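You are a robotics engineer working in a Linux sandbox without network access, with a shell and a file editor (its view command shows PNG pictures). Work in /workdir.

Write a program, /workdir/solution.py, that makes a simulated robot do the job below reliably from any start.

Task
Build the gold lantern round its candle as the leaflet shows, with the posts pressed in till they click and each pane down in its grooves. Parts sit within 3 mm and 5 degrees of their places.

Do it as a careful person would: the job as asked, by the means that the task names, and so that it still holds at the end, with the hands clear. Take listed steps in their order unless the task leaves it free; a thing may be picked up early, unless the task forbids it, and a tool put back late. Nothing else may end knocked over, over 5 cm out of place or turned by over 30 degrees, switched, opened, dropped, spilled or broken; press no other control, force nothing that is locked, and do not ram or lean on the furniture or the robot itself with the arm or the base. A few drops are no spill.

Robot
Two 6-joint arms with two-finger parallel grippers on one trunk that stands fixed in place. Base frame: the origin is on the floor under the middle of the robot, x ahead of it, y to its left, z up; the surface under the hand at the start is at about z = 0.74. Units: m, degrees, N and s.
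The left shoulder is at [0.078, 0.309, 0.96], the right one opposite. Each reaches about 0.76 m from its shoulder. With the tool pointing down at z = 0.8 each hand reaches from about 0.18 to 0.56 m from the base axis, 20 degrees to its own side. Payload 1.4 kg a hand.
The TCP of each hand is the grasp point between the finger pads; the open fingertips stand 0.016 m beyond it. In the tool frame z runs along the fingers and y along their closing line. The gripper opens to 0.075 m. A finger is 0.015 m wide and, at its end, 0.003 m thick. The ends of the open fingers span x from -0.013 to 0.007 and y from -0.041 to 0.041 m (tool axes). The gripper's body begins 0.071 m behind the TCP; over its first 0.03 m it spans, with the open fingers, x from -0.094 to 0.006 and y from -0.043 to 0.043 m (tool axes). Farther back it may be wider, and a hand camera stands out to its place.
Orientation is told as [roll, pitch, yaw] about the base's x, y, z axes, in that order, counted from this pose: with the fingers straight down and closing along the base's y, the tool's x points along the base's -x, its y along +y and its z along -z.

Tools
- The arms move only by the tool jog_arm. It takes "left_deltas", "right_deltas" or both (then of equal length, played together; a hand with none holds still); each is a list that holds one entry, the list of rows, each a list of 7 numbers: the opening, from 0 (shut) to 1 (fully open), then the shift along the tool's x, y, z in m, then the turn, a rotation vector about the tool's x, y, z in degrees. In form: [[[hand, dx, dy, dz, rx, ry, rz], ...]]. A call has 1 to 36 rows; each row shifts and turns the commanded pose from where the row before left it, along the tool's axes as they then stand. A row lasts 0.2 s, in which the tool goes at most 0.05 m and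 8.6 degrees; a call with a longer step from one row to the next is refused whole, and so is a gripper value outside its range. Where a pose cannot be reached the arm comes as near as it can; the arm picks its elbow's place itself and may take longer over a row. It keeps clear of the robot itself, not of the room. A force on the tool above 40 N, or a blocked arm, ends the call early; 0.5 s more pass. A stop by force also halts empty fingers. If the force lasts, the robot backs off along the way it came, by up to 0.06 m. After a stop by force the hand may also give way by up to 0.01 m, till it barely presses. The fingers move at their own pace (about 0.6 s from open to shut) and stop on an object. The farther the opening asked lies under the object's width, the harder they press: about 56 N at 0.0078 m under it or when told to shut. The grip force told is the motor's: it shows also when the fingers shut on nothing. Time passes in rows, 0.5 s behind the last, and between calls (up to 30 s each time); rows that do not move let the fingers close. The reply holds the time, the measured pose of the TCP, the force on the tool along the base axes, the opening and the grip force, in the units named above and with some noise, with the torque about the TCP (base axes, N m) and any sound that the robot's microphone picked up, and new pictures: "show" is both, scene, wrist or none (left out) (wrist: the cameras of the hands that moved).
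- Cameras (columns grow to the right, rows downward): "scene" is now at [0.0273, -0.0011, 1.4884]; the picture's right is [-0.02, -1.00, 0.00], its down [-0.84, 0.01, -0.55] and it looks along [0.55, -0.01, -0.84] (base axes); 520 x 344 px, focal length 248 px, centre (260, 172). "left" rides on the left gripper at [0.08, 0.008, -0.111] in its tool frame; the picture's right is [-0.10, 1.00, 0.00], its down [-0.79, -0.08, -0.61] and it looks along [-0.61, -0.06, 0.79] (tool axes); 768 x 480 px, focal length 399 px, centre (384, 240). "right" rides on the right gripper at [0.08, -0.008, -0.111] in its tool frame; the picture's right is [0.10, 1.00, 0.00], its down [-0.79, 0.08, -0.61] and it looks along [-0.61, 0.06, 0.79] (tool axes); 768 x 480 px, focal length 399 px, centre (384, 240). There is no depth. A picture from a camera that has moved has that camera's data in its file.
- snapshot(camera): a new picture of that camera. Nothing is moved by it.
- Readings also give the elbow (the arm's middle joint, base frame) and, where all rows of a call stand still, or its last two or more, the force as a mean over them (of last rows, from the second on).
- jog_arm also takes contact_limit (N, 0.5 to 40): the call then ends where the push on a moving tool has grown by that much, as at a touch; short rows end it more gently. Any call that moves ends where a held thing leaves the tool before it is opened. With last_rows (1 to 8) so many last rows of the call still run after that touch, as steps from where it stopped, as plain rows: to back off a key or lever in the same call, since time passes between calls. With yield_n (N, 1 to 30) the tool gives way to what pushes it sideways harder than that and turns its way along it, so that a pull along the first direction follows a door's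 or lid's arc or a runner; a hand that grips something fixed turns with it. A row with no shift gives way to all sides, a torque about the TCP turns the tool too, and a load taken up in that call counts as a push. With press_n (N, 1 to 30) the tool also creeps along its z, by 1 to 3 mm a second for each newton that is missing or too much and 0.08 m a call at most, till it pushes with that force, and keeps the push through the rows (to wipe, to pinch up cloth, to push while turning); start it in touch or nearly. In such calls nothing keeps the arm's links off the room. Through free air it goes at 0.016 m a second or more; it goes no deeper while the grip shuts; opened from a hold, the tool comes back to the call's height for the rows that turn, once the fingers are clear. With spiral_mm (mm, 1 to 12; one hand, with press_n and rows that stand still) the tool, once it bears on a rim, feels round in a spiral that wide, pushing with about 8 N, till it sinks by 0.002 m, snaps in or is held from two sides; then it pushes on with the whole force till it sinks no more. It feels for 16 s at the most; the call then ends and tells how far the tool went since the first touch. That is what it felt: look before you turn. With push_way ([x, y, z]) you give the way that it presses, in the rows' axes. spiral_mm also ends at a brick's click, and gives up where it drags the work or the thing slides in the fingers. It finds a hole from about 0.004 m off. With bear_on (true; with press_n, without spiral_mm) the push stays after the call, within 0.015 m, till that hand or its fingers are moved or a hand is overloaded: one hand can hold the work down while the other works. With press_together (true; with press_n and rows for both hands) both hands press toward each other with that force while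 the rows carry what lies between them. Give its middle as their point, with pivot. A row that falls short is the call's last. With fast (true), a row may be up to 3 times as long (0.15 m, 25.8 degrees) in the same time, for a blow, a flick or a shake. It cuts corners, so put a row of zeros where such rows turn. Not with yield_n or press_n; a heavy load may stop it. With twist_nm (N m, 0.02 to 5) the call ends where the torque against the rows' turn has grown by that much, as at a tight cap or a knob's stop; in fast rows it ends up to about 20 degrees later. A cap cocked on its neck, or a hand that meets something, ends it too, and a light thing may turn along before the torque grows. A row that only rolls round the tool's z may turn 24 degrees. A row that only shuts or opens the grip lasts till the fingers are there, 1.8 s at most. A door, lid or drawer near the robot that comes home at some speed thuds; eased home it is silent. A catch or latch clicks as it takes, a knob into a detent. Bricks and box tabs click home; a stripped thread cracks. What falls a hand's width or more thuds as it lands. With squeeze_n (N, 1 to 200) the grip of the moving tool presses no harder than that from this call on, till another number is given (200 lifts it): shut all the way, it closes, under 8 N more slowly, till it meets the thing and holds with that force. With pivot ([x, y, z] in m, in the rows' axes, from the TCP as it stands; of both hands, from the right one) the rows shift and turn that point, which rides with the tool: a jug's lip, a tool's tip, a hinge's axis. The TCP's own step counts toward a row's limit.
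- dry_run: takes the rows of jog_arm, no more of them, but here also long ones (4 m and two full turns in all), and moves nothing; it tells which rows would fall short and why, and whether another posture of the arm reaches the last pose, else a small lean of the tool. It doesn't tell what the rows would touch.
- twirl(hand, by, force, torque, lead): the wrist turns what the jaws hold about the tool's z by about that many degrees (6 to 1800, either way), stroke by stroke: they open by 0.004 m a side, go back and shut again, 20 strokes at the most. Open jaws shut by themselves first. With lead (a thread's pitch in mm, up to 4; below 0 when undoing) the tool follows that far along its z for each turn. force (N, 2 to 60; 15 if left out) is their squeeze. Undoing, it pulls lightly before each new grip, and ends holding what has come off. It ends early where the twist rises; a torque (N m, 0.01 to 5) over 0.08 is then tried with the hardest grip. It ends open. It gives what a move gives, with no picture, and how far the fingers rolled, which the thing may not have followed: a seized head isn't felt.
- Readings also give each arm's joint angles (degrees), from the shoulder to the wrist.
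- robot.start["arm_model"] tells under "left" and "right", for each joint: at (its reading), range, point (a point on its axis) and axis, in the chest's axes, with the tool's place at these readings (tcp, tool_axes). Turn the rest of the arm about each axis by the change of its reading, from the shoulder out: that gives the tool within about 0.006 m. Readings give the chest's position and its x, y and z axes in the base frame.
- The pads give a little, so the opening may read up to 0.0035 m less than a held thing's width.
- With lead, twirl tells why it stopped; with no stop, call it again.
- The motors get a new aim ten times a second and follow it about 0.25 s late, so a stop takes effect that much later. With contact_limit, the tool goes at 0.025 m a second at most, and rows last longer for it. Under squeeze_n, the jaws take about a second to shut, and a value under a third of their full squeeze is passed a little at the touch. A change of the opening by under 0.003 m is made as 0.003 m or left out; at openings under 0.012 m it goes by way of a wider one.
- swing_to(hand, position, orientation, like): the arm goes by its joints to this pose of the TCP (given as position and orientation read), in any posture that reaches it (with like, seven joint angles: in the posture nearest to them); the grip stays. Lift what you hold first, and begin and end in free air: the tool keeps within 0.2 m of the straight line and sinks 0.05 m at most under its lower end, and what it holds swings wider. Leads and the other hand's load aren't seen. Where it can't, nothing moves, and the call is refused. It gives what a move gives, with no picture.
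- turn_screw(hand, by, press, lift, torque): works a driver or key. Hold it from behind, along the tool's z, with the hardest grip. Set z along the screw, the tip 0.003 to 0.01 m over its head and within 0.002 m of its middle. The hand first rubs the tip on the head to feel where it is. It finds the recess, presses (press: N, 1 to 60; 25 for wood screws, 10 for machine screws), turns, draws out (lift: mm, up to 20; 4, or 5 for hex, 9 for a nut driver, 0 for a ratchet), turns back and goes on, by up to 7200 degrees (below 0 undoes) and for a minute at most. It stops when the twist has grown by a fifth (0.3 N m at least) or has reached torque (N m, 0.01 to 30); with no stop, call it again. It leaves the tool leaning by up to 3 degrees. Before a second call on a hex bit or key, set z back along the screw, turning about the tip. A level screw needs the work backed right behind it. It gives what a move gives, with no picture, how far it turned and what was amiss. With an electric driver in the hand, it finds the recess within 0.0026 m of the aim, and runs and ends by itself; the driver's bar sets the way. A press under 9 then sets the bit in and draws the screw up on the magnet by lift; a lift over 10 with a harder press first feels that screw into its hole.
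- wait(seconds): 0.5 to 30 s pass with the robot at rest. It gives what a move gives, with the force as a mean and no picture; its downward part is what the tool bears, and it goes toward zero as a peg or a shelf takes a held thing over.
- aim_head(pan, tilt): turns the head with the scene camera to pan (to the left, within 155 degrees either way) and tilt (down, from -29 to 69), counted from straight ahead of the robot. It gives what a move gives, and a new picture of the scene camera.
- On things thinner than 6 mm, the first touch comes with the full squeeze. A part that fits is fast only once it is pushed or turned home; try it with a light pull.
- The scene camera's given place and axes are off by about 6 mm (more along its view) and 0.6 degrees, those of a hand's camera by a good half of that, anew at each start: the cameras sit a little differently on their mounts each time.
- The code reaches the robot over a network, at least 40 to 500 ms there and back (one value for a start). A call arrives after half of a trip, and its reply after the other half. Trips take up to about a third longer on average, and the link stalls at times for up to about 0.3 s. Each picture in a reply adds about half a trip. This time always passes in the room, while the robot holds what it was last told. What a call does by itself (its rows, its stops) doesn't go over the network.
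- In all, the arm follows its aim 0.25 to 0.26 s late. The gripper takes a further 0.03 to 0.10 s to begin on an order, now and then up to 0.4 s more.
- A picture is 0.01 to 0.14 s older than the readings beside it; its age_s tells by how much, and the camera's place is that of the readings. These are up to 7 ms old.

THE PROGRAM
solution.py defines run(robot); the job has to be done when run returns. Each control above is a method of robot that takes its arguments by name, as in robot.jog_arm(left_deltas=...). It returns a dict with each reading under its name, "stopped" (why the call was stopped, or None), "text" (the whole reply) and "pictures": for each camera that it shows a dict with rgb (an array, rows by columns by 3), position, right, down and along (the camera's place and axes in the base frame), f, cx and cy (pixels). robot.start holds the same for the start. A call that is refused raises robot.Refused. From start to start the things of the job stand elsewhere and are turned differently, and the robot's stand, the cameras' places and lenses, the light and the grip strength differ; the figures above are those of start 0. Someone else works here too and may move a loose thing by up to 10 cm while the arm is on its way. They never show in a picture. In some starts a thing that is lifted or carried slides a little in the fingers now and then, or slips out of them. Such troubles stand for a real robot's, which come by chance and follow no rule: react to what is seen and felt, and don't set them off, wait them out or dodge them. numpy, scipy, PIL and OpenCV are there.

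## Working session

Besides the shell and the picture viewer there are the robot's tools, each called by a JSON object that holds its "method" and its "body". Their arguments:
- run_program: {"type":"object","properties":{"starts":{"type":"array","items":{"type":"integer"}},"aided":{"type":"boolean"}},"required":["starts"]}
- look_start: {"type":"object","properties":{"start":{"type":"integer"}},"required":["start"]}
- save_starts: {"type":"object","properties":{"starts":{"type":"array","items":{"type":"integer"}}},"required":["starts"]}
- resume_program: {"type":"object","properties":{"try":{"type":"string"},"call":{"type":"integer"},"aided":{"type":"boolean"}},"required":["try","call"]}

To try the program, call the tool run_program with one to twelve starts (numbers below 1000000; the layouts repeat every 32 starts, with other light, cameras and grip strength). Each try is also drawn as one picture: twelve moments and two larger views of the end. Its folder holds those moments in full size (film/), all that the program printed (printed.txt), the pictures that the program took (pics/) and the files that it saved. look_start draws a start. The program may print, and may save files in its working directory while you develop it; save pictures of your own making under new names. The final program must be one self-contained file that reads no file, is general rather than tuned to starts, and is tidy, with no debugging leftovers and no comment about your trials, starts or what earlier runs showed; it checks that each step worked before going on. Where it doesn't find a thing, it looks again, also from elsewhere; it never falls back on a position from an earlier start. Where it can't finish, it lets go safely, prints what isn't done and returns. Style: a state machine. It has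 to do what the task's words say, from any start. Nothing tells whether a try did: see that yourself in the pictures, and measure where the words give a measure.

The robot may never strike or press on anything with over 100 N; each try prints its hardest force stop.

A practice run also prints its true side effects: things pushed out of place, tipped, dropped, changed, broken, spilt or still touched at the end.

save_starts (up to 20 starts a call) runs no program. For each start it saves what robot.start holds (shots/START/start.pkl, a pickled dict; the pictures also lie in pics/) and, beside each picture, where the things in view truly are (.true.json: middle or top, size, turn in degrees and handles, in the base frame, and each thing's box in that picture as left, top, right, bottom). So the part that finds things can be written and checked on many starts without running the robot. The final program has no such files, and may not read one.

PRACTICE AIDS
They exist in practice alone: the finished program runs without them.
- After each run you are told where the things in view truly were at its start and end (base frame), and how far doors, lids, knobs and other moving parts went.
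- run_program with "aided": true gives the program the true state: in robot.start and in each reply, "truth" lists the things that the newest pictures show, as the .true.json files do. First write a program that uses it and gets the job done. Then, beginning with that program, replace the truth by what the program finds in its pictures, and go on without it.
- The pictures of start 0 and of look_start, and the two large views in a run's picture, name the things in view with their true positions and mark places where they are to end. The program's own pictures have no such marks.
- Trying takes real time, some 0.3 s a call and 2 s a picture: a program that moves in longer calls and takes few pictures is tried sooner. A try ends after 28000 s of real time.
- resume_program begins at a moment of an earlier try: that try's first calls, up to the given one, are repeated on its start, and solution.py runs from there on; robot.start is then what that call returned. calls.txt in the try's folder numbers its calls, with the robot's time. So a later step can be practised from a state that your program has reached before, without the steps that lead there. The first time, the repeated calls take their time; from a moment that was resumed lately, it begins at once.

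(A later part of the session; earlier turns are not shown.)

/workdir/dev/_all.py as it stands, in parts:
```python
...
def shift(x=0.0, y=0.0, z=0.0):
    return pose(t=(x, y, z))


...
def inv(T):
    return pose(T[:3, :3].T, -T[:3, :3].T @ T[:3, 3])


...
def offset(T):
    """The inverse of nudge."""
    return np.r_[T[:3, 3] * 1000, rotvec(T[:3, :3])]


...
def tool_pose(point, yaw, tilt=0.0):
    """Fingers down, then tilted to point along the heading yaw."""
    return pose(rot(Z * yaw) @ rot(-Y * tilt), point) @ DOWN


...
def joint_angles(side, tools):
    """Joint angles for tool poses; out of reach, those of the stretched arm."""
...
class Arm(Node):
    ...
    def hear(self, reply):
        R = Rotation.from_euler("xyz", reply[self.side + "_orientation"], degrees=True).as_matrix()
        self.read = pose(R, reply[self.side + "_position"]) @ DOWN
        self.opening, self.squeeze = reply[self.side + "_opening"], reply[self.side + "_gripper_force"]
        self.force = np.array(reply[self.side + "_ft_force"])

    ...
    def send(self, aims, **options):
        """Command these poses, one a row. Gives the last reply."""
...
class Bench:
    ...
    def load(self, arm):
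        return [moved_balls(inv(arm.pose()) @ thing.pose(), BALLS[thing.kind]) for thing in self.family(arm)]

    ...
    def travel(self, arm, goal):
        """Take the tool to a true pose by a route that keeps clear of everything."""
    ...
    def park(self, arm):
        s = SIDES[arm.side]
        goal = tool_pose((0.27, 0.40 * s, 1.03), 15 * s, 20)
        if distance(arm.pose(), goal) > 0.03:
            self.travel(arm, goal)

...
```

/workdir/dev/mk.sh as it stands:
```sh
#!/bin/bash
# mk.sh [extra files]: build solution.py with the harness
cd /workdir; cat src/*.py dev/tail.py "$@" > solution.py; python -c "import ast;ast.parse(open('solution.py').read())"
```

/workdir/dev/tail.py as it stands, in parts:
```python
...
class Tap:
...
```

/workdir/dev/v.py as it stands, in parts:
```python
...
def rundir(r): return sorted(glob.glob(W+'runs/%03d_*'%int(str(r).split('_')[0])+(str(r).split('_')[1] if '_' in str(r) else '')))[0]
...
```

```bash
cd /workdir; cut -c1-220 runs/011_start6/log.txt
```

```text
   2 t3.5 l 6 rows sum [-14.8 -71.  -14.4] at [ 271.1  401.3 1031.9] F [-0.2, 0.6, 0.3] op 0.075   
   3 t6.7 r 12 rows sum [  -7.2 -274.9  -85.2] at [ 271.5 -400.7 1032.2] F [1.3, 0.8, 0.1] op 0.075   
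   5 LOOK l postB:122/1.00 post0:122/0.90 post1:102/0.99 post2:100/0.97 post3:116/0.91   0.1s
   6 LOOK r base:40/0.68 paneB:72/1.00 candle:80/0.99 pane0:62/0.73 pane1:94/0.83 pane2:107/0.83 pane3:178/0.93   0.2s
   7 t15.4 r 16 rows sum [-94.6 230.6 222.8] at [ 421.1 -168.4  842.7] F [-0.6, -1.4, 0.7] op 0.075   
   8 LOOK r base:107/1.00 paneB:45/1.00 candle:88/0.85 pane0:12/0.92 pane1:132/0.80 pane2:107/0.84 pane3:3/1.00   0.1s
   9 t17.3 r 3 rows sum [-4.8 -2.5 13.6] at [ 427.3 -170.4  830. ] F [-1.7, -0.1, 0.7] op 0.075   
  10 t18.2 r 1 rows sum [-2.5 -1.  -1. ] at [ 431.5 -171.5  832.5] F [1.4, 0.8, -0.2] op 0.075   
  11 t19.2 r 1 rows sum [2.2 0.3 0.1] at [ 429.9 -171.2  830.6] F [0.2, -0.2, 0.2] op 0.075   
     settle 3 calls, left [-0.17  0.01  1.24  0.15 -0.07 -0.35]
  12 LOOK r base:103/0.99 paneB:39/1.00 candle:89/0.89 pane0:24/0.83 pane1:119/0.80 pane2:88/0.82   0.1s
  13 t21.6 r 5 rows sum [ 0.1  0.8 42.3] at [ 440.8 -171.1  790.8] F [1.6, 1.2, 0.0] op 0.075   
     settle 1 calls, left [ 0.46  0.57 -0.61 -0.03  0.02  0.17]
  14 LOOK r base:66/0.80 paneB:34/1.00 candle:89/0.84 pane0:37/0.95 pane1:81/0.59 pane2:36/0.64   0.1s
     settle 0 calls, left [ 0.1   0.56 -0.63 -0.02  0.02  0.69]
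  15 t24.1 r 2 rows sum [0. 0. 0.] at [ 441.3 -171.2  790.5] F [0.6, 0.8, -0.6] op 0.0391   
  16 t25.2 r 2 rows sum [ -5.7  -0.7 -19.2] at [ 438.  -171.7  805.2] F [0.5, 0.0, -1.6] op 0.0391   
  17 LOOK r base:78/0.99 paneB:47/0.98 candle:65/0.97 pane0:85/0.75 pane1:122/0.65 pane2:49/0.67   0.1s
  18 t28.6 r 10 rows sum [ 67.6 137.2 -51. ] at [360.7 -35.1 837.3] F [0.0, -0.3, -0.9] op 0.0391   
  19 LOOK r base:179/0.89 postB:33/1.00 paneB:48/0.98 candle:66/0.94 post0:19/0.95 pane0:95/0.93 pane1:26/0.77   0.1s
  20 t30.2 r 2 rows sum [ 4.3  1.6 11.2] at [358.5 -33.  826.4] F [0.5, 0.7, -0.7] op 0.0391   
  21 t31.2 r 1 rows sum [-1.  -0.7  1.1] at [359.1 -33.7 824.5] F [0.8, -0.6, 0.1] op 0.0391   
  22 t32.1 r 1 rows sum [-0.9 -0.  -0.9] at [359.7 -34.1 824.8] F [-1.4, -1.5, -0.7] op 0.0391   
  23 t33.1 r 1 rows sum [-0.2  0.4 -0.8] at [359.6 -32.7 826. ] F [2.2, 0.0, -0.6] op 0.0391   
  24 t34.1 r 1 rows sum [-0.  -1.   0.4] at [360.6 -34.1 824.9] F [-0.1, 0.9, 0.0] op 0.0391   
  25 t35.0 r 1 rows sum [ 0.7  0.4 -1. ] at [359.9 -33.8 824.9] F [0.5, 0.2, 0.6] op 0.0391   
     settle 6 calls, left [ 0.16 -0.19 -0.73 -0.08  0.06 -0.02]
  26 LOOK r base:185/0.89 postB:32/0.94 paneB:45/0.98 candle:65/0.95 post0:13/1.00 pane0:79/0.95 pane1:16/0.75   0.1s
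     align [-0.47  0.47 -0.76 -0.01  0.12 -0.01]
  27 t37.1 r 4 rows sum [ 3.9 -0.  13.7] at [360.4 -33.9 813.4] F [-0.3, -0.2, -0.7] op 0.0391   {'contact_limit': 8}
  28 LOOK r base:176/0.94 postB:26/0.96 paneB:43/0.98 candle:41/0.93 post0:4/1.00 pane0:74/0.93 pane1:11/0.82   0.1s
  29 t38.9 r 2 rows sum [0. 0. 0.] at [360.8 -34.3 813.3] F [-0.6, -0.3, 0.1] op 0.075   
  30 t40.5 r 4 rows sum [ -1.9  -1.7 -54.8] at [345.6 -34.6 862.7] F [0.5, 0.8, -1.2] op 0.075   
  31 LOOK r base:194/0.95 roof:1/0.00 postB:42/1.00 paneB:56/0.98 candle:66/0.98 post0:55/0.98 pane0:118/0.90 pane1:62/0.90 pane2:4/0.75   0.1s
  32 t44.2 l 12 rows sum [-114.7 -171.1  184.4] at [445.2 245.8 899.5] F [-0.8, -0.3, -0.8] op 0.0418   
  33 LOOK l postB:44/1.00 post0:116/0.97 post1:134/0.96 post2:133/0.94 post3:70/0.97   0.1s
  34 t45.9 l 2 rows sum [-7.5  3.  11.7] at [456.2 246.2 890.7] F [-3.1, 0.3, -0.3] op 0.0418   
     settle 1 calls, left [ 0.03 -0.44  0.46  0.19 -0.33 -0.18]
  35 LOOK l postB:32/1.00 post0:117/0.96 post1:133/0.96 post2:135/0.92 post3:44/1.00   0.1s
  36 t48.1 l 5 rows sum [ 0.4  1.7 42.8] at [472.7 244.8 852.5] F [-1.1, 0.7, 1.2] op 0.0418   
  37 t49.1 l 1 rows sum [2.4 0.2 1.1] at [471.1 246.7 849.8] F [-3.2, 0.4, 0.3] op 0.0418   
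  38 t50.1 l 1 rows sum [-0.2 -1.4 -0.8] at [470.1 244.5 850. ] F [-0.7, 0.1, -0.4] op 0.0418   
  39 t51.0 l 1 rows sum [-0.7  0.9 -0.5] at [470.4 244.5 850. ] F [-0.9, 0.5, -0.4] op 0.0418   
  40 t52.0 l 1 rows sum [-0.4  0.8 -0.6] at [471.4 245.4 849.2] F [-0.1, -0.2, -0.4] op 0.0418   
     settle 5 calls, left [-0.07  0.22  1.58  0.26 -0.08  0.03]
  41 LOOK l postB:40/1.00 post0:126/0.96 post1:129/0.97 post2:102/0.95 post3:7/1.00   0.1s
  42 t53.4 l 1 rows sum [-0.4  1.1 -1.6] at [469.7 246.6 849.5] F [-0.6, 0.2, -0.6] op 0.0418   
  43 t54.6 l 1 rows sum [-1.9 -0.4 -0.8] at [471.5 246.8 852. ] F [-2.1, 0.5, 0.1] op 0.0418   
  44 t55.5 l 1 rows sum [ 0.6 -0.9  1. ] at [471.6 245.3 852.1] F [-0.2, -0.3, 0.4] op 0.0418   
  45 t56.5 l 1 rows sum [1.  0.5 1. ] at [472.1 245.2 852. ] F [-0.2, 0.1, 0.3] op 0.0418   
  46 t57.5 l 1 rows sum [1.4 0.5 0.7] at [470.6 246.1 850.7] F [-1.7, -0.1, -0.1] op 0.0418   
     settle 5 calls, left [ 0.52  0.16 -0.06  0.2   0.08 -0.11]
  47 t58.8 l 2 rows sum [0. 0. 0.] at [471.  246.  850.8] F [-0.2, -0.1, 1.7] op 0.0174   
  48 t60.0 l 2 rows sum [ -8.5  -0.2 -24.6] at [468.4 246.  871.2] F [-0.3, 0.1, -1.9] op 0.0174   
  49 LOOK l postB:31/1.00 post0:107/0.95 post1:136/0.96 post2:129/0.93 post3:21/0.95   0.1s
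  50 t65.1 r 18 rows sum [ -64.  -368.3 -171.1] at [ 280.3 -402.5 1026.1] F [0.1, -0.3, -0.1] op 0.075   
  51 t70.3 l 22 rows sum [-124.6 -278.7   49.9] at [427.2 -50.6 876.4] F [-0.6, 1.1, -0.6] op 0.0174   
  52 LOOK l base:66/0.89 paneB:56/0.96 candle:33/1.00 post0:108/0.95 pane0:36/0.97 pane2:18/0.89 pane3:139/0.86   0.1s
  53 t76.2 r 20 rows sum [ 47.7 231.6 234.4] at [ 338.  -137.6  817.6] F [0.5, -0.5, 0.4] op 0.075   
  54 LOOK r base:257/0.86 roof:179/0.82 postB:49/1.00 paneB:16/0.94 candle:38/0.84 post0:90/0.98 post1:6/0.83 post2:8/0.75 post3:8/0.75   0.1s
  55 t77.8 l 1 rows sum [ 1.2 -0.9  6.6] at [427.3 -52.6 871.2] F [2.3, -1.7, 0.2] op 0.0174   
  56 t78.8 l 1 rows sum [ 1.4 -0.8  0.9] at [425.3 -52.5 864. ] F [1.6, -0.8, 0.3] op 0.0174   
  57 t79.8 l 1 rows sum [-2.   0.8 -5.6] at [425.4 -50.5 870.3] F [2.6, -3.0, -0.7] op 0.0174   
  58 t80.8 l 1 rows sum [-1.4 -0.1  1. ] at [425.3 -52.2 871.4] F [-2.5, 2.2, -1.4] op 0.0174   
  59 t81.7 l 1 rows sum [0.3 0.8 1.5] at [426.9 -52.4 872.4] F [-1.2, 1.4, -1.2] op 0.0174   
  60 t82.7 l 1 rows sum [ 1.5 -0.5  2.1] at [427.2 -53.  870.8] F [0.2, -0.3, -0.4] op 0.0174   
     settle 6 calls, left [ 0.88 -1.63  0.92 -0.16 -0.22  0.21]
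  62 LOOK l r base:314/0.86 roof:176/0.82 postB:49/0.98 paneB:49/0.96 candle:72/0.90 post0:194/0.97 post1:6/0.67 post2:8/0.75 post3:8/0.88 pane0:38/0.84 pane2:17/0.94 pane3:47/0.72   0.2s
     align [ 0.12 -1.59  0.89 -0.15 -0.24  0.14]
  63 t84.7 l 1 rows sum [1.6 0.3 0.3] at [427.1 -50.9 869.3] F [2.9, -1.9, -0.1] op 0.0174   
  64 t85.6 l 1 rows sum [-0.8 -1.2 -0.4] at [425.8 -51.5 868.7] F [-0.8, 0.2, -1.5] op 0.0174   
  65 t86.6 l 1 rows sum [-1.   0.2 -1. ] at [426.3 -51.7 869.5] F [-2.5, 2.1, -1.1] op 0.0174   
  66 t87.7 l 1 rows sum [-0.4 -0.1 -0.3] at [425.5 -52.7 868.4] F [-3.4, 3.0, -1.4] op 0.0174   
  67 t88.7 l 1 rows sum [-0.2  1.1 -1.6] at [426.4 -51.3 869. ] F [0.4, 0.1, -1.4] op 0.0174   
  68 t89.7 l 1 rows sum [-0.8 -0.4 -0.7] at [426.4 -52.4 870.9] F [0.6, 0.9, -1.2] op 0.0174   
     settle 6 calls, left [-0.08 -0.43  0.97  0.03 -0.02  0.19]
  70 LOOK l r base:313/0.88 roof:179/0.82 postB:47/1.00 paneB:47/0.96 candle:70/0.90 post0:195/0.96 post1:5/0.80 post2:7/0.71 post3:8/0.88 pane0:39/0.87 pane2:15/0.80 pane3:44/0.75   0.2s
     align [-0.92 -0.37  0.75  0.08 -0.01  0.07]
  71 t91.8 l 1 rows sum [0.7 0.9 0.5] at [427.6 -52.1 872.5] F [2.8, -2.0, -1.1] op 0.0174   
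  72 t92.7 l 1 rows sum [ 1.9 -0.6  1.9] at [425.2 -50.6 867.3] F [2.1, -2.1, 0.1] op 0.0174   
  73 t93.7 l 1 rows sum [-2.2  0.7 -2.1] at [427.1 -50.9 869.3] F [1.8, -2.2, 0.2] op 0.0174   
  74 t94.7 l 1 rows sum [-0.4 -0.8 -0.6] at [425.8 -52.  868.7] F [-1.1, 2.5, -0.9] op 0.0174   
  75 t95.6 l 1 rows sum [-0.3  0.8 -1.3] at [425.8 -51.7 869.1] F [-0.2, -0.8, -0.5] op 0.0174   
  76 t96.6 l 1 rows sum [-0.4  0.7 -0.8] at [427.  -51.2 870.9] F [0.5, 0.0, -0.7] op 0.0174   
     settle 6 calls, left [0.63 0.01 0.88 0.04 0.   0.  ]
  78 LOOK l r base:310/0.86 roof:180/0.80 postB:48/0.98 paneB:46/0.96 candle:74/0.92 post0:196/0.96 post1:6/1.00 post2:7/0.71 post3:9/0.89 pane0:39/0.79 pane2:15/0.73 pane3:42/0.81   0.2s
     align [-0.28  0.24  0.59  0.08  0.   -0.12]
  79 t99.0 l 3 rows sum [2.1 0.  5.6] at [427.5 -51.6 867.6] F [-1.2, 0.2, -1.2] op 0.0174   
  81 LOOK l r base:304/0.86 roof:180/0.83 postB:47/0.98 paneB:48/0.96 candle:76/0.91 post0:195/0.96 post1:5/1.00 post2:7/0.71 post3:9/0.78 pane0:34/0.88 pane2:14/0.86 pane3:45/0.84   0.2s
   post [-0.14 -0.65 15.67 -0.17 -0.04 -0.16]
  82 t101.3 l 3 rows sum [2.1 0.  5.6] at [428.6 -52.1 865. ] F [-1.6, 2.2, 0.1] op 0.0174   
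  84 LOOK l r base:299/0.86 roof:179/0.82 postB:48/0.98 paneB:48/0.98 candle:73/0.92 post0:192/0.94 post1:5/0.80 post2:7/0.71 post3:9/0.78 pane0:35/0.86 pane2:15/0.80 pane3:48/0.83   0.2s
   post [ 0.45 -2.52 13.17 -0.53 -0.09 -0.16]
  85 t103.7 l 3 rows sum [2.1 0.  5.6] at [428.3 -52.4 864.9] F [0.9, -1.1, 4.1] op 0.0174   
  87 LOOK l r base:299/0.87 roof:181/0.86 postB:48/0.98 paneB:48/0.98 candle:73/0.92 post0:191/0.95 post1:4/0.75 post2:7/0.71 post3:10/0.90 pane0:35/0.83 pane2:15/0.80 pane3:47/0.85   0.2s
   post [ 0.44 -2.5  13.1  -0.52 -0.07 -0.17]
  88 t106.1 l 3 rows sum [2.1 0.  5.6] at [428.  -52.9 864.5] F [0.6, -0.1, 6.1] op 0.0174   
  90 LOOK l r base:301/0.85 roof:181/0.86 postB:49/0.96 paneB:49/0.96 candle:74/0.92 post0:190/0.96 post1:4/1.00 post2:7/0.71 post3:10/0.90 pane0:35/0.86 pane2:15/0.87 pane3:45/0.84   0.2s
   post [ 0.39 -2.53 13.08 -0.67 -0.14 -0.24]
  91 t108.5 l 3 rows sum [2.1 0.  5.6] at [427.6 -51.9 864.3] F [-0.8, 0.6, 7.3] op 0.0174   
  93 LOOK l r base:298/0.86 roof:180/0.83 postB:46/0.98 paneB:50/0.96 candle:76/0.91 post0:189/0.96 post1:3/1.00 post2:7/0.57 post3:9/1.00 pane0:37/0.89 pane2:15/0.87 pane3:44/0.84   0.2s
   post [ 0.41 -2.48 13.09 -1.07 -0.25 -0.27]
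  94 t110.8 l 3 rows sum [2.1 0.  5.6] at [427.4 -52.  864. ] F [0.7, 0.3, 9.6] op 0.0174   
  96 LOOK l r base:296/0.86 roof:178/0.81 postB:45/1.00 paneB:50/0.96 candle:76/0.91 post0:191/0.95 post1:3/1.00 post2:7/0.71 post3:9/0.67 pane0:36/0.86 pane2:15/0.87 pane3:47/0.83   0.2s
   post [ 0.41 -2.44 13.15 -1.15 -0.27 -0.3 ]
  97 t113.2 l 3 rows sum [2.1 0.  5.6] at [427.8 -51.9 863.6] F [-1.4, 1.6, 11.8] op 0.0174   
  99 LOOK l r base:296/0.85 roof:179/0.82 postB:46/1.00 paneB:50/0.98 candle:76/0.93 post0:188/0.96 post1:3/0.67 post2:7/0.71 post3:8/0.88 pane0:35/0.83 pane2:15/0.80 pane3:47/0.83   0.2s
   post [ 0.41 -2.33 13.17 -1.28 -0.29 -0.33]
 100 t116.0 l 2 rows sum [0. 0. 0.] at [425.7 -50.3 864.1] F [-0.5, -0.8, 0.7] op 0.0425   
 101 t117.6 l 4 rows sum [  0.3  -1.1 -54.7] at [419.6 -37.4 884.9] F [0.5, -1.1, 0.6] op 0.0425   
 103 LOOK l r base:298/0.85 roof:179/0.83 postB:45/0.98 paneB:66/0.97 candle:90/0.92 post0:227/0.95 post1:3/0.67 post2:7/0.71 post3:8/0.75 pane0:80/0.96 pane1:57/0.93 pane3:3/0.33   0.2s
```

View /workdir/runs/011_start6/film.png

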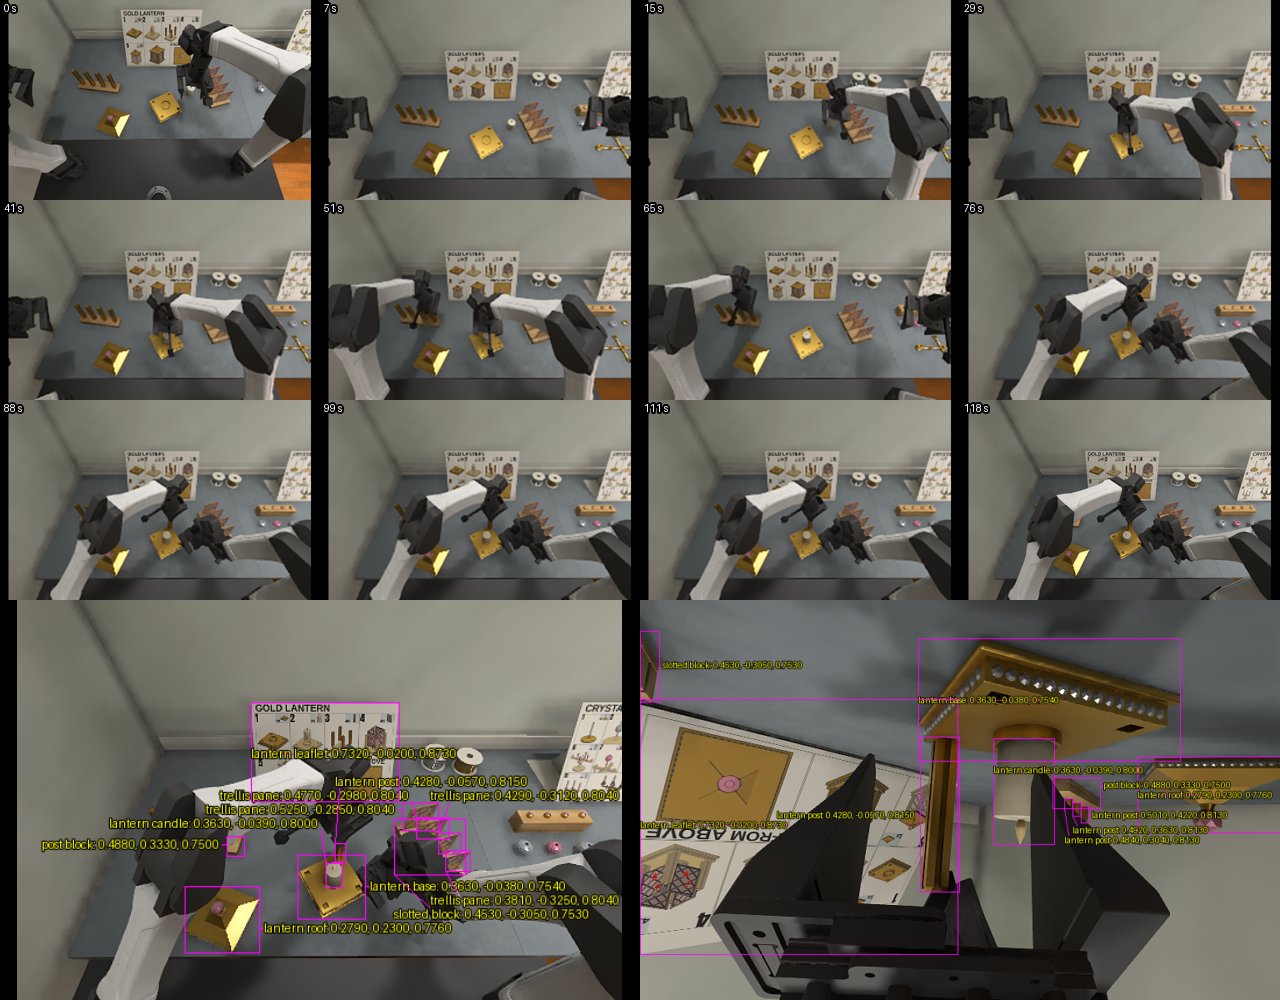

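```bash
cd /workdir; cat > dev/x2.py <<'E'
def run(robot):
    robot=Tap(robot);B=Bench(robot);a=B.left
    B.park(B.right)
    T=tool_pose((0.38,-0.03,0.93),-45,22)
    B.travel(a,T);D=[]
    def rec(tag,r):
        a.hear(r);e=offset(inv(a.aim)@a.read);D.append((tag,r['t'],a.aim,a.read,r['left_joint angles'],r['left_ft_force']))
    def go(tag,ds,**k):
        rec(tag,a.send([shift(*(np.array(d)/1000))@a.aim for d in ds],**k))
    for k in range(5): rec('wait',robot.wait(seconds=.5))
    for k in range(8): go('zero',[(0,0,0)])
    for k in range(15): go('z-1',[(0,0,-1)])
    for k in range(5): rec('wait',robot.wait(seconds=.5))
    for k in range(15): go('z+1',[(0,0,1)])
    for k in range(12): go('x+.5',[(.5,0,0)])
    for k in range(12): go('x-.5',[(-.5,0,0)])
    for k in range(6):
        go('down',[(0,0,-2*(i+1)) for i in range(5)]);go('up',[(0,0,2*(i+1)) for i in range(5)])
    for k in range(6):
        go('downrest',[(0,0,-2*min(5,i+1)) for i in range(10)]);go('uprest',[(0,0,2*min(5,i+1)) for i in range(10)])
    for k in range(4):
        go('downslow',[(0,0,-.5*(i+1)) for i in range(20)]);go('upslow',[(0,0,.5*(i+1)) for i in range(20)])
    for k in range(6):
        go('dither',[tuple(np.array([np.cos(i*2.1),np.sin(i*2.1),(-1)**i])*4*(1-i/11)) for i in range(12)])
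    pickle.dump(D,open('D.pkl','wb'))
E
dev/mk.sh dev/x2.py
cat > dev/a1.py <<'E'
from v import *
D=pickle.load(open(rundir(sys.argv[1])+'/D.pkl','rb'))
for tag,t,aim,read,q,F in D:
    print('%-8s'%tag,t,'aim',(aim[:3,3]-D[0][2][:3,3])*1000,'err',((read[:3,3]-aim[:3,3])*1000).round(1),'dq',(joint_angles('left',read)[0]-joint_angles('left',aim)[0]),F)
E
```

```text
(no output)
```

{"method": "run_program", "body": {"starts": [6], "aided": true}}

```text
start 6: the program ran to its end; ended at 192 s after 112 calls; force stops 0; side effects: none; picture: runs/012_start6/film.png
truly, at the start (base frame, m): lantern base middle [0.363, -0.038, 0.754], turned -152.0 degrees; lantern candle middle [0.444, -0.173, 0.78], turned 25.0 degrees; lantern roof middle [0.279, 0.23, 0.776], turned -21.0 degrees; trellis pane middle [0.381, -0.325, 0.804], turned -74.0 degrees; trellis pane middle [0.429, -0.312, 0.804], turned -74.0 degrees; trellis pane middle [0.477, -0.298, 0.804], turned -74.0 degrees; trellis pane middle [0.525, -0.285, 0.804], turned -74.0 degrees; lantern post middle [0.501, 0.422, 0.813], turned -98.0 degrees; lantern post middle [0.492, 0.363, 0.813], turned -98.0 degrees; lantern post middle [0.484, 0.303, 0.813], turned -98.0 degrees; lantern post middle [0.475, 0.244, 0.813], turned -98.0 degrees; slotted block middle [0.453, -0.305, 0.753], turned -74.0 degrees; post block middle [0.488, 0.333, 0.75], turned -98.0 degrees
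truly, at the end (base frame, m): lantern base middle [0.363, -0.038, 0.754], turned -152.0 degrees; lantern candle middle [0.444, -0.173, 0.78], turned 25.0 degrees; lantern roof middle [0.279, 0.23, 0.776], turned -21.0 degrees; trellis pane middle [0.381, -0.325, 0.804], turned -74.0 degrees; trellis pane middle [0.429, -0.312, 0.804], turned -74.0 degrees; trellis pane middle [0.477, -0.298, 0.804], turned -74.0 degrees; trellis pane middle [0.525, -0.285, 0.804], turned -74.0 degrees; lantern post middle [0.501, 0.422, 0.813], turned -98.0 degrees; lantern post middle [0.492, 0.363, 0.813], turned -98.0 degrees; lantern post middle [0.475, 0.244, 0.813], turned -98.0 degrees; slotted block middle [0.453, -0.305, 0.753], turned -74.0 degrees; lantern leaflet middle [0.732, -0.02, 0.873], turned -90.0 degrees; large crystal ball middle [0.46, -0.575, 0.757], turned -90.0 degrees; crystal drop middle [0.54, -0.605, 0.776], turned -90.0 degrees; small crystal ball middle [0.46, -0.66, 0.755], turned -90.0 degrees; post block middle [0.488, 0.333, 0.75], turned -98.0 degrees
```

```bash
cd /workdir/dev; python a1.py 12 | sed 's/  */ /g'
```

```text
wait 9.6 aim [0. 0. 0.] err [-0.4 1.7 1.2] dq [-0.05 -0.56 0.61 -0.22 0.12 -0.24] [-0.1, 0.4, -0.7]
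wait 10.9 aim [0. 0. 0.] err [-0.4 1.7 1.2] dq [-0.05 -0.56 0.61 -0.22 0.12 -0.24] [-0.8, 0.1, 1.0]
wait 12.1 aim [0. 0. 0.] err [-0.4 1.7 1.2] dq [-0.05 -0.56 0.61 -0.22 0.12 -0.24] [-1.5, 1.0, 0.0]
wait 13.4 aim [0. 0. 0.] err [-0.4 1.6 1.2] dq [-0.04 -0.54 0.59 -0.21 0.12 -0.23] [0.1, 0.7, -0.2]
wait 14.6 aim [0. 0. 0.] err [-0.4 1.6 1.2] dq [-0.04 -0.54 0.59 -0.21 0.12 -0.23] [0.0, 0.3, -0.4]
zero 15.6 aim [0. 0. 0.] err [-0.4 1.6 1.2] dq [-0.04 -0.54 0.59 -0.21 0.12 -0.23] [0.3, -0.2, -0.5]
zero 16.6 aim [0. 0. 0.] err [-0.4 1.6 1.2] dq [-0.04 -0.54 0.59 -0.21 0.12 -0.23] [-0.7, 0.0, 0.4]
zero 17.5 aim [0. 0. 0.] err [-0.4 1.5 1.2] dq [-0.03 -0.52 0.56 -0.21 0.13 -0.22] [0.3, 0.3, -0.7]
zero 18.5 aim [0. 0. 0.] err [-0.4 1.5 1.2] dq [-0.03 -0.52 0.56 -0.21 0.13 -0.22] [0.4, -0.3, -0.4]
zero 19.4 aim [0. 0. 0.] err [-0.4 1.5 1.2] dq [-0.03 -0.52 0.56 -0.21 0.13 -0.22] [-0.2, 0.4, -0.2]
zero 20.4 aim [0. 0. 0.] err [-0.4 1.5 1.2] dq [-0.03 -0.52 0.56 -0.21 0.13 -0.22] [-0.5, -0.3, -0.5]
zero 21.4 aim [0. 0. 0.] err [-0.3 1.5 1.2] dq [-0.04 -0.61 0.71 -0.37 0.12 -0.23] [-0.9, 1.3, -0.3]
zero 22.3 aim [0. 0. 0.] err [-0.3 1.5 1.2] dq [-0.04 -0.61 0.71 -0.37 0.12 -0.23] [-0.1, 0.7, 0.4]
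z-1 23.3 aim [ 0. 0. -1.] err [-0.4 1.3 2. ] dq [-0.01 -0.5 0.34 -0.01 0.13 -0.2 ] [-0.2, 0.9, 0.1]
z-1 24.2 aim [ 0. 0. -2.] err [1. 1.5 2.9] dq [-0.16 -0.51 0.19 -0.05 0.12 -0.24] [-1.9, 1.0, -0.6]
z-1 25.2 aim [ 0. 0. -3.] err [0.7 0.9 3.8] dq [-0.08 -0.57 0.1 -0. 0.11 -0.27] [0.3, 0.2, 0.0]
z-1 26.1 aim [ 0. 0. -4.] err [0.5 1.2 3. ] dq [-0.08 -0.54 0.22 -0.05 0.15 -0.18] [-1.2, 1.5, -0.6]
z-1 27.1 aim [ 0. 0. -5.] err [0.1 0.2 3.6] dq [ 0.04 -0.55 0.11 -0.04 0.16 -0.16] [0.4, 0.5, 0.9]
z-1 28.1 aim [ 0. 0. -6.] err [0.3 0.5 4.7] dq [-0. -0.58 -0.08 0.19 0.14 -0.2 ] [-1.1, -0.2, 0.0]
z-1 29.0 aim [ 0. 0. -7.] err [1. 0.1 3.9] dq [-0.03 -0.39 -0.2 0.12 0.13 -0.22] [-0.1, -0.3, 0.0]
z-1 30.0 aim [ 0. 0. -8.] err [ 0.2 -0.1 3.6] dq [ 0.06 -0.48 0.02 -0. 0.17 -0.14] [0.5, -0.3, 0.9]
z-1 31.1 aim [ 0. 0. -9.] err [0.6 0.3 3.5] dq [-0.01 -0.49 0.04 -0.03 0.14 -0.21] [1.6, -1.0, 0.7]
z-1 32.0 aim [ 0. 0. -10.] err [0.7 0.4 3.8] dq [-0.03 -0.4 -0.19 0.21 0.13 -0.22] [0.3, -0.6, 0.0]
z-1 33.0 aim [ 0. 0. -11.] err [0.5 0.4 2.5] dq [-0.01 -0.41 0.12 -0.09 0.18 -0.11] [-0.4, -0.7, 0.2]
z-1 33.9 aim [ 0. 0. -12.] err [-0.2 0.5 2.1] dq [ 0.04 -0.43 0.24 -0.07 0.16 -0.15] [0.6, -0.6, 0.7]
z-1 34.9 aim [ 0. 0. -13.] err [0.3 0.6 3. ] dq [-0.01 -0.49 0.14 -0.02 0.18 -0.11] [0.2, 0.5, 0.6]
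z-1 35.8 aim [ 0. 0. -14.] err [0.9 0.6 2.9] dq [-0.07 -0.39 0. 0.01 0.15 -0.16] [-1.1, 0.7, 1.5]
z-1 36.8 aim [ 0. 0. -15.] err [0.4 0.6 3.8] dq [-0.02 -0.49 -0.04 0.16 0.17 -0.12] [0.9, -0.4, 0.4]
wait 38.0 aim [ 0. 0. -15.] err [0.4 0.6 3.7] dq [-0.02 -0.49 -0.02 0.14 0.17 -0.12] [-0.9, 0.5, 0.5]
wait 39.3 aim [ 0. 0. -15.] err [0.4 0.5 3.6] dq [-0.01 -0.47 -0.03 0.13 0.18 -0.11] [-0.3, -0.6, 0.5]
wait 40.5 aim [ 0. 0. -15.] err [0.4 0.5 3.5] dq [-0.01 -0.37 -0.18 0.28 0.18 -0.11] [-0.5, 0.0, -0.1]
wait 41.8 aim [ 0. 0. -15.] err [0.4 0.5 3.5] dq [-0.01 -0.37 -0.18 0.28 0.18 -0.11] [-0.4, 0.5, -0.1]
wait 43.0 aim [ 0. 0. -15.] err [0.4 0.5 3.5] dq [-0.01 -0.37 -0.18 0.28 0.18 -0.11] [0.8, -0.5, 0.4]
z+1 44.0 aim [ 0. 0. -14.] err [0.4 0.5 2.4] dq [-0.01 -0.34 0.03 0.04 0.18 -0.11] [0.2, 0.3, 0.5]
z+1 45.0 aim [ 0. 0. -13.] err [0.1 0.6 1.5] dq [ 0.01 -0.39 0.31 -0.19 0.18 -0.09] [-0.6, -0.1, -0.5]
z+1 45.9 aim [ 0. 0. -12.] err [0.1 1. 0.7] dq [-0.03 -0.34 0.39 -0.22 0.17 -0.12] [-0.4, 1.2, -0.1]
z+1 46.9 aim [ 0. 0. -11.] err [-0.2 1.4 0.5] dq [-0.04 -0.36 0.44 -0.16 0.16 -0.13] [-0.6, 1.2, -0.1]
z+1 47.8 aim [ 0. 0. -10.] err [ 0. 0.6 -0.3] dq [ 0.02 -0.27 0.51 -0.41 0.19 -0.08] [0.0, 0.6, -0.5]
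z+1 48.8 aim [ 0. 0. -9.] err [-0.6 0.5 -0.7] dq [ 0.08 -0.25 0.54 -0.37 0.17 -0.12] [-2.1, 2.6, -0.8]
z+1 49.7 aim [ 0. 0. -8.] err [-0.5 0.3 0.1] dq [ 0.09 -0.31 0.48 -0.34 0.17 -0.11] [0.9, -1.3, 0.1]
z+1 50.7 aim [ 0. 0. -7.] err [-0.6 0.6 -1. ] dq [ 0.07 -0.16 0.46 -0.27 0.16 -0.13] [-1.9, 1.6, -0.8]
z+1 51.7 aim [ 0. 0. -6.] err [-0.2 1.1 -1.1] dq [-0.05 -0.28 0.69 -0.48 0.06 -0.14] [0.4, -0.8, -0.4]
z+1 52.6 aim [ 0. 0. -5.] err [-0.5 0.8 -0.7] dq [ 0.04 -0.19 0.43 -0.21 0.15 -0.15] [0.5, -0.4, -0.3]
z+1 53.6 aim [ 0. 0. -4.] err [-0.5 0.8 -0.6] dq [ 0.05 -0.29 0.59 -0.37 0.2 -0.06] [-0.3, -0.4, -0.3]
z+1 54.5 aim [ 0. 0. -3.] err [-0.7 1.2 -1.3] dq [ 0.03 -0.28 0.72 -0.4 0.19 -0.07] [-0.5, 0.7, -0.8]
z+1 55.5 aim [ 0. 0. -2.] err [ 0.5 0.8 -0.4] dq [-0.08 -0.23 0.47 -0.41 0.04 -0.18] [1.0, -0.3, 0.4]
z+1 56.5 aim [ 0. 0. -1.] err [ 0.3 0.8 -1.6] dq [-0.07 -0.14 0.59 -0.52 0.05 -0.16] [-0.4, 0.2, -0.6]
z+1 57.4 aim [0. 0. 0.] err [ 0. 1.2 -2. ] dq [-0.08 -0.16 0.69 -0.5 0.05 -0.17] [-0.4, 1.3, 0.3]
x+.5 58.4 aim [0.5 0. 0. ] err [-0.5 1.2 -2.1] dq [ 0.01 -0.24 0.84 -0.56 0.18 -0.09] [-0.6, -0.2, -0.4]
x+.5 59.4 aim [1. 0. 0.] err [-0.4 0.7 -0.2] dq [ 0.01 -0.37 0.64 -0.44 0.08 -0.09] [-1.2, -0.1, 0.6]
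x+.5 60.3 aim [1.5 0. 0. ] err [-0.4 0.8 0.2] dq [ 0.01 -0.39 0.58 -0.36 0.12 -0. ] [-0.3, 0.3, -0.7]
x+.5 61.3 aim [2. 0. 0.] err [-0.8 0.5 0.3] dq [ 0.07 -0.41 0.59 -0.35 0.14 0.06] [-0.5, -0.1, 0.1]
x+.5 62.2 aim [2.5 0. 0. ] err [-0.7 0.5 1.3] dq [ 0.06 -0.5 0.53 -0.3 0.14 0.05] [-0.5, 1.2, 0.4]
x+.5 63.3 aim [3. 0. 0.] err [-0.7 0.9 1.2] dq [ 0.06 -0.57 0.66 -0.36 0.24 0.05] [-3.4, 2.4, -1.4]
x+.5 64.3 aim [3.5 0. 0. ] err [-1.2 0.4 1.4] dq [ 0.15 -0.57 0.62 -0.31 0.28 0.13] [-0.2, 0.4, 0.4]
x+.5 65.2 aim [4. 0. 0.] err [-1.6 0.4 1.5] dq [ 0.19 -0.64 0.7 -0.33 0.29 0.17] [-1.2, -0.4, -0.1]
x+.5 66.2 aim [4.5 0. 0. ] err [-0.7 1. 1.6] dq [ 0.05 -0.6 0.61 -0.28 0.24 0.04] [-1.4, 0.9, -0.2]
x+.5 67.1 aim [5. 0. 0.] err [-1.2 1. 1.7] dq [ 0.1 -0.79 0.9 -0.48 0.26 0.08] [0.1, 1.4, 0.1]
x+.5 68.1 aim [5.5 0. 0. ] err [-0.2 0.4 1.7] dq [ 0.06 -0.4 0.29 -0.16 0.24 0.05] [0.6, 0.8, -0.5]
x+.5 69.1 aim [6. 0. 0.] err [-0.7 0.4 1.8] dq [ 0.11 -0.6 0.59 -0.36 0.26 0.09] [0.2, 0.5, -0.5]
x-.5 70.0 aim [5.5 0. 0. ] err [-0.2 0.4 1.8] dq [ 0.06 -0.51 0.45 -0.31 0.24 0.05] [-1.1, 0.3, 0.0]
x-.5 71.0 aim [5. 0. 0.] err [0.3 0.5 1.5] dq [ 0.01 -0.44 0.4 -0.34 0.22 -0. ] [-1.0, -0.8, 0.2]
x-.5 71.9 aim [4.5 0. 0. ] err [0.1 0.5 1.1] dq [ 0.02 -0.36 0.36 -0.27 0.23 0.01] [-0.6, 0.0, 0.1]
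x-.5 72.9 aim [4. 0. 0.] err [0.7 0.5 1.1] dq [-0.03 -0.26 0.2 -0.21 0.2 -0.04] [-0.6, -0.6, 0.3]
x-.5 73.9 aim [3.5 0. 0. ] err [-0.1 0.5 -0.5] dq [ 0.07 -0.07 0.21 -0.11 0.26 -0.13] [-2.1, 2.1, 0.1]
x-.5 74.8 aim [3. 0. 0.] err [ 0.6 0.9 -0.2] dq [-0.07 -0.03 0.07 -0.01 0.15 -0.16] [0.3, -0.5, -0.8]
x-.5 75.8 aim [2.5 0. 0. ] err [ 1.1 0.9 -0.3] dq [-0.11 0.06 -0.04 0.01 0.13 -0.2 ] [0.3, -0.1, 0.5]
x-.5 76.7 aim [2. 0. 0.] err [ 0.9 0.9 -1.4] dq [-0.09 0.14 0.06 -0.07 0.14 -0.19] [1.5, -0.7, 0.5]
x-.5 77.7 aim [1.5 0. 0. ] err [ 0.9 0.6 -1.5] dq [-0.04 0.19 0. -0.07 0.22 -0.22] [1.7, -1.4, 0.8]
x-.5 78.7 aim [1. 0. 0.] err [ 1.6 1. -1.7] dq [-0.17 0.25 -0.03 -0.09 0.07 -0.35] [0.0, 0.6, -0.4]
x-.5 79.6 aim [0.5 0. 0. ] err [ 2.1 1. -1.7] dq [-0.22 0.33 -0.16 -0.04 0.05 -0.39] [0.7, -0.2, 0.8]
x-.5 80.6 aim [0. 0. 0.] err [ 1.1 0.4 -1.6] dq [-0.07 0.26 -0.08 -0.05 0.11 -0.26] [1.9, -2.8, 0.8]
down 82.3 aim [ 0. 0. -10.] err [ 0.6 0.8 -0.2] dq [-0.06 -0.01 0.04 -0. 0.15 -0.15] [1.2, -0.1, -0.6]
up 84.1 aim [0. 0. 0.] err [-0.2 1.4 -4.2] dq [-0.04 0.1 0.72 -0.49 0.16 -0.13] [-0.4, -0.2, 0.8]
down 85.8 aim [ 0. 0. -10.] err [ 0.3 0.8 -0.1] dq [-0.03 -0.16 0.27 -0.18 0.17 -0.13] [1.4, -0.4, 0.2]
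up 87.6 aim [0. 0. 0.] err [-0.3 1. -2.8] dq [ 0.01 0.04 0.52 -0.33 0.18 -0.09] [0.3, 0.4, -0.7]
down 89.3 aim [ 0. 0. -10.] err [0.2 0.4 0.6] dq [ 0.02 -0.12 0.06 -0. 0.18 -0.08] [2.0, -1.6, 0.3]
up 91.1 aim [0. 0. 0.] err [-0.7 1.1 -3.3] dq [ 0.04 -0.04 0.76 -0.48 0.19 -0.06] [0.4, 1.2, -0.9]
down 92.9 aim [ 0. 0. -10.] err [-0.6 1. -0.4] dq [-0. -0.14 0.27 -0. 0.07 -0.1 ] [0.2, 0.2, 0.9]
up 94.6 aim [0. 0. 0.] err [-0.1 0.7 -2.8] dq [-0.02 0.02 0.57 -0.46 0.07 -0.12] [0.2, 0.4, -0.4]
down 96.4 aim [ 0. 0. -10.] err [-0.4 0.7 0.3] dq [ 0.01 -0.17 0.18 0.02 0.08 -0.09] [0.2, -0.5, 0.0]
up 98.2 aim [0. 0. 0.] err [-0.1 0.5 -2.1] dq [-0. 0.05 0.37 -0.29 0.07 -0.1 ] [-0.3, 0.9, -0.3]
down 99.9 aim [ 0. 0. -10.] err [0.7 0.2 2. ] dq [-0.04 -0.23 -0.06 0.01 0.1 -0.05] [2.1, -1.7, 1.1]
up 101.7 aim [0. 0. 0.] err [-0.6 0.9 -2.7] dq [ 0.01 -0.1 0.73 -0.5 0.08 -0.09] [0.0, 0.0, -1.0]
downrest 104.5 aim [ 0. 0. -10.] err [ 0.2 -0.1 2. ] dq [ 0.03 -0.16 -0.18 0.17 0.09 -0.08] [0.6, -0.9, 0.3]
uprest 107.2 aim [0. 0. 0.] err [-0.1 1. -2.2] dq [-0.05 -0.04 0.52 -0.36 0.06 -0.14] [0.2, 1.0, -0.1]
downrest 110.0 aim [ 0. 0. -10.] err [0.4 0.3 2. ] dq [-0.03 -0.2 -0.12 0.15 0.07 -0.13] [0.3, -0.5, 0.4]
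uprest 112.7 aim [0. 0. 0.] err [-0.2 1. -2.3] dq [-0.04 -0.06 0.57 -0.39 0.06 -0.13] [0.3, 0.6, -0.5]
downrest 115.5 aim [ 0. 0. -10.] err [-0.6 1. 0.7] dq [-0. -0.26 0.23 0.06 0.08 -0.1 ] [-0.1, 0.7, -1.1]
uprest 118.2 aim [0. 0. 0.] err [-0.3 0.8 -1.7] dq [-0.01 -0.15 0.6 -0.42 0.07 -0.11] [0.5, -0.1, -0.1]
downrest 121.0 aim [ 0. 0. -10.] err [0.3 0.5 1.9] dq [-0.04 -0.25 -0.02 0.1 0.06 -0.14] [0.1, -0.1, -0.2]
uprest 123.8 aim [0. 0. 0.] err [-0.4 0.8 -2.1] dq [-0. -0.16 0.7 -0.52 0.08 -0.1 ] [-0.7, 0.2, 0.7]
downrest 126.5 aim [ 0. 0. -10.] err [-0.3 0.8 0.6] dq [-0.01 -0.28 0.29 -0.09 0.07 -0.11] [-0.3, -0.7, 1.4]
uprest 129.3 aim [0. 0. 0.] err [ 0. 0.3 -0.8] dq [ 0.01 -0.12 0.37 -0.32 0.08 -0.09] [-0.5, 0.2, 0.1]
downrest 132.1 aim [ 0. 0. -10.] err [0.4 0.5 1. ] dq [-0.04 -0.21 0.13 -0.08 0.1 -0.05] [-0.2, 0.2, 0.8]
uprest 134.8 aim [0. 0. 0.] err [-0.5 0.6 -1.5] dq [ 0.06 -0.05 0.37 -0.2 0.2 -0.04] [-0.6, 0.4, 0.3]
downslow 139.6 aim [ 0. 0. -10.] err [ 0.2 -0.1 1.3] dq [ 0.03 -0.25 0.13 -0.16 0.09 -0.08] [-0.4, -1.2, 0.6]
upslow 144.3 aim [0. 0. 0.] err [-0.5 0.6 -2. ] dq [ 0.03 -0.14 0.66 -0.48 0.09 -0.07] [0.9, 0.6, -1.2]
downslow 149.1 aim [ 0. 0. -10.] err [0.5 0.1 1.3] dq [-0.02 -0.23 0.11 -0.15 0.07 -0.12] [-1.3, -0.5, -0.7]
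upslow 153.9 aim [0. 0. 0.] err [-0.8 0.8 -3. ] dq [ 0.07 -0.01 0.64 -0.4 0.2 -0.03] [-2.3, 1.5, -0.4]
downslow 158.6 aim [ 0. 0. -10.] err [0.9 0. 1. ] dq [-0.04 -0.04 -0.14 0.01 0.1 -0.05] [-0.4, -0.8, 0.2]
upslow 163.4 aim [0. 0. 0.] err [-0.3 0.6 -2.4] dq [ 0.05 0. 0.51 -0.38 0.23 0.04] [-0.4, -0.4, -0.2]
downslow 168.2 aim [ 0. 0. -10.] err [ 0.3 -0.1 -0.1] dq [ 0.02 -0.1 0.21 -0.28 0.08 -0.09] [0.4, 0.0, 0.6]
upslow 172.9 aim [0. 0. 0.] err [-0.4 0.6 -2.7] dq [ 0.05 -0.01 0.59 -0.45 0.2 -0.05] [-0.3, 0.6, -0.1]
dither 176.1 aim [0. 0. 0.] err [0.2 0.5 0.2] dq [ 0.01 -0.13 0.16 -0.1 0.22 0.01] [0.4, 0.1, 0.2]
dither 179.2 aim [0. 0. 0.] err [0.1 0.5 0.1] dq [ 0.02 -0.15 0.21 -0.13 0.23 0.01] [-0.3, 0.5, 0.2]
dither 182.4 aim [0. 0. 0.] err [-0.2 0. 0.1] dq [ 0.09 -0.11 0.15 -0.11 0.21 -0.02] [-0.2, 0.4, 0.4]
dither 185.6 aim [0. 0. 0.] err [-1.3 0.5 -1.2] dq [ 0.15 -0.17 0.49 -0.19 0.27 0.14] [0.0, -0.6, -0.1]
dither 188.7 aim [0. 0. 0.] err [-0.6 0. -0.4] dq [ 0.13 -0.07 0.18 -0.08 0.27 0.12] [-1.0, 0.0, -0.8]
dither 191.9 aim [0. 0. 0.] err [-0.2 -0.9 0.8] dq [ 0.17 -0.06 -0.06 -0.04 0.25 0.06] [0.0, -0.2, 0.7]
```

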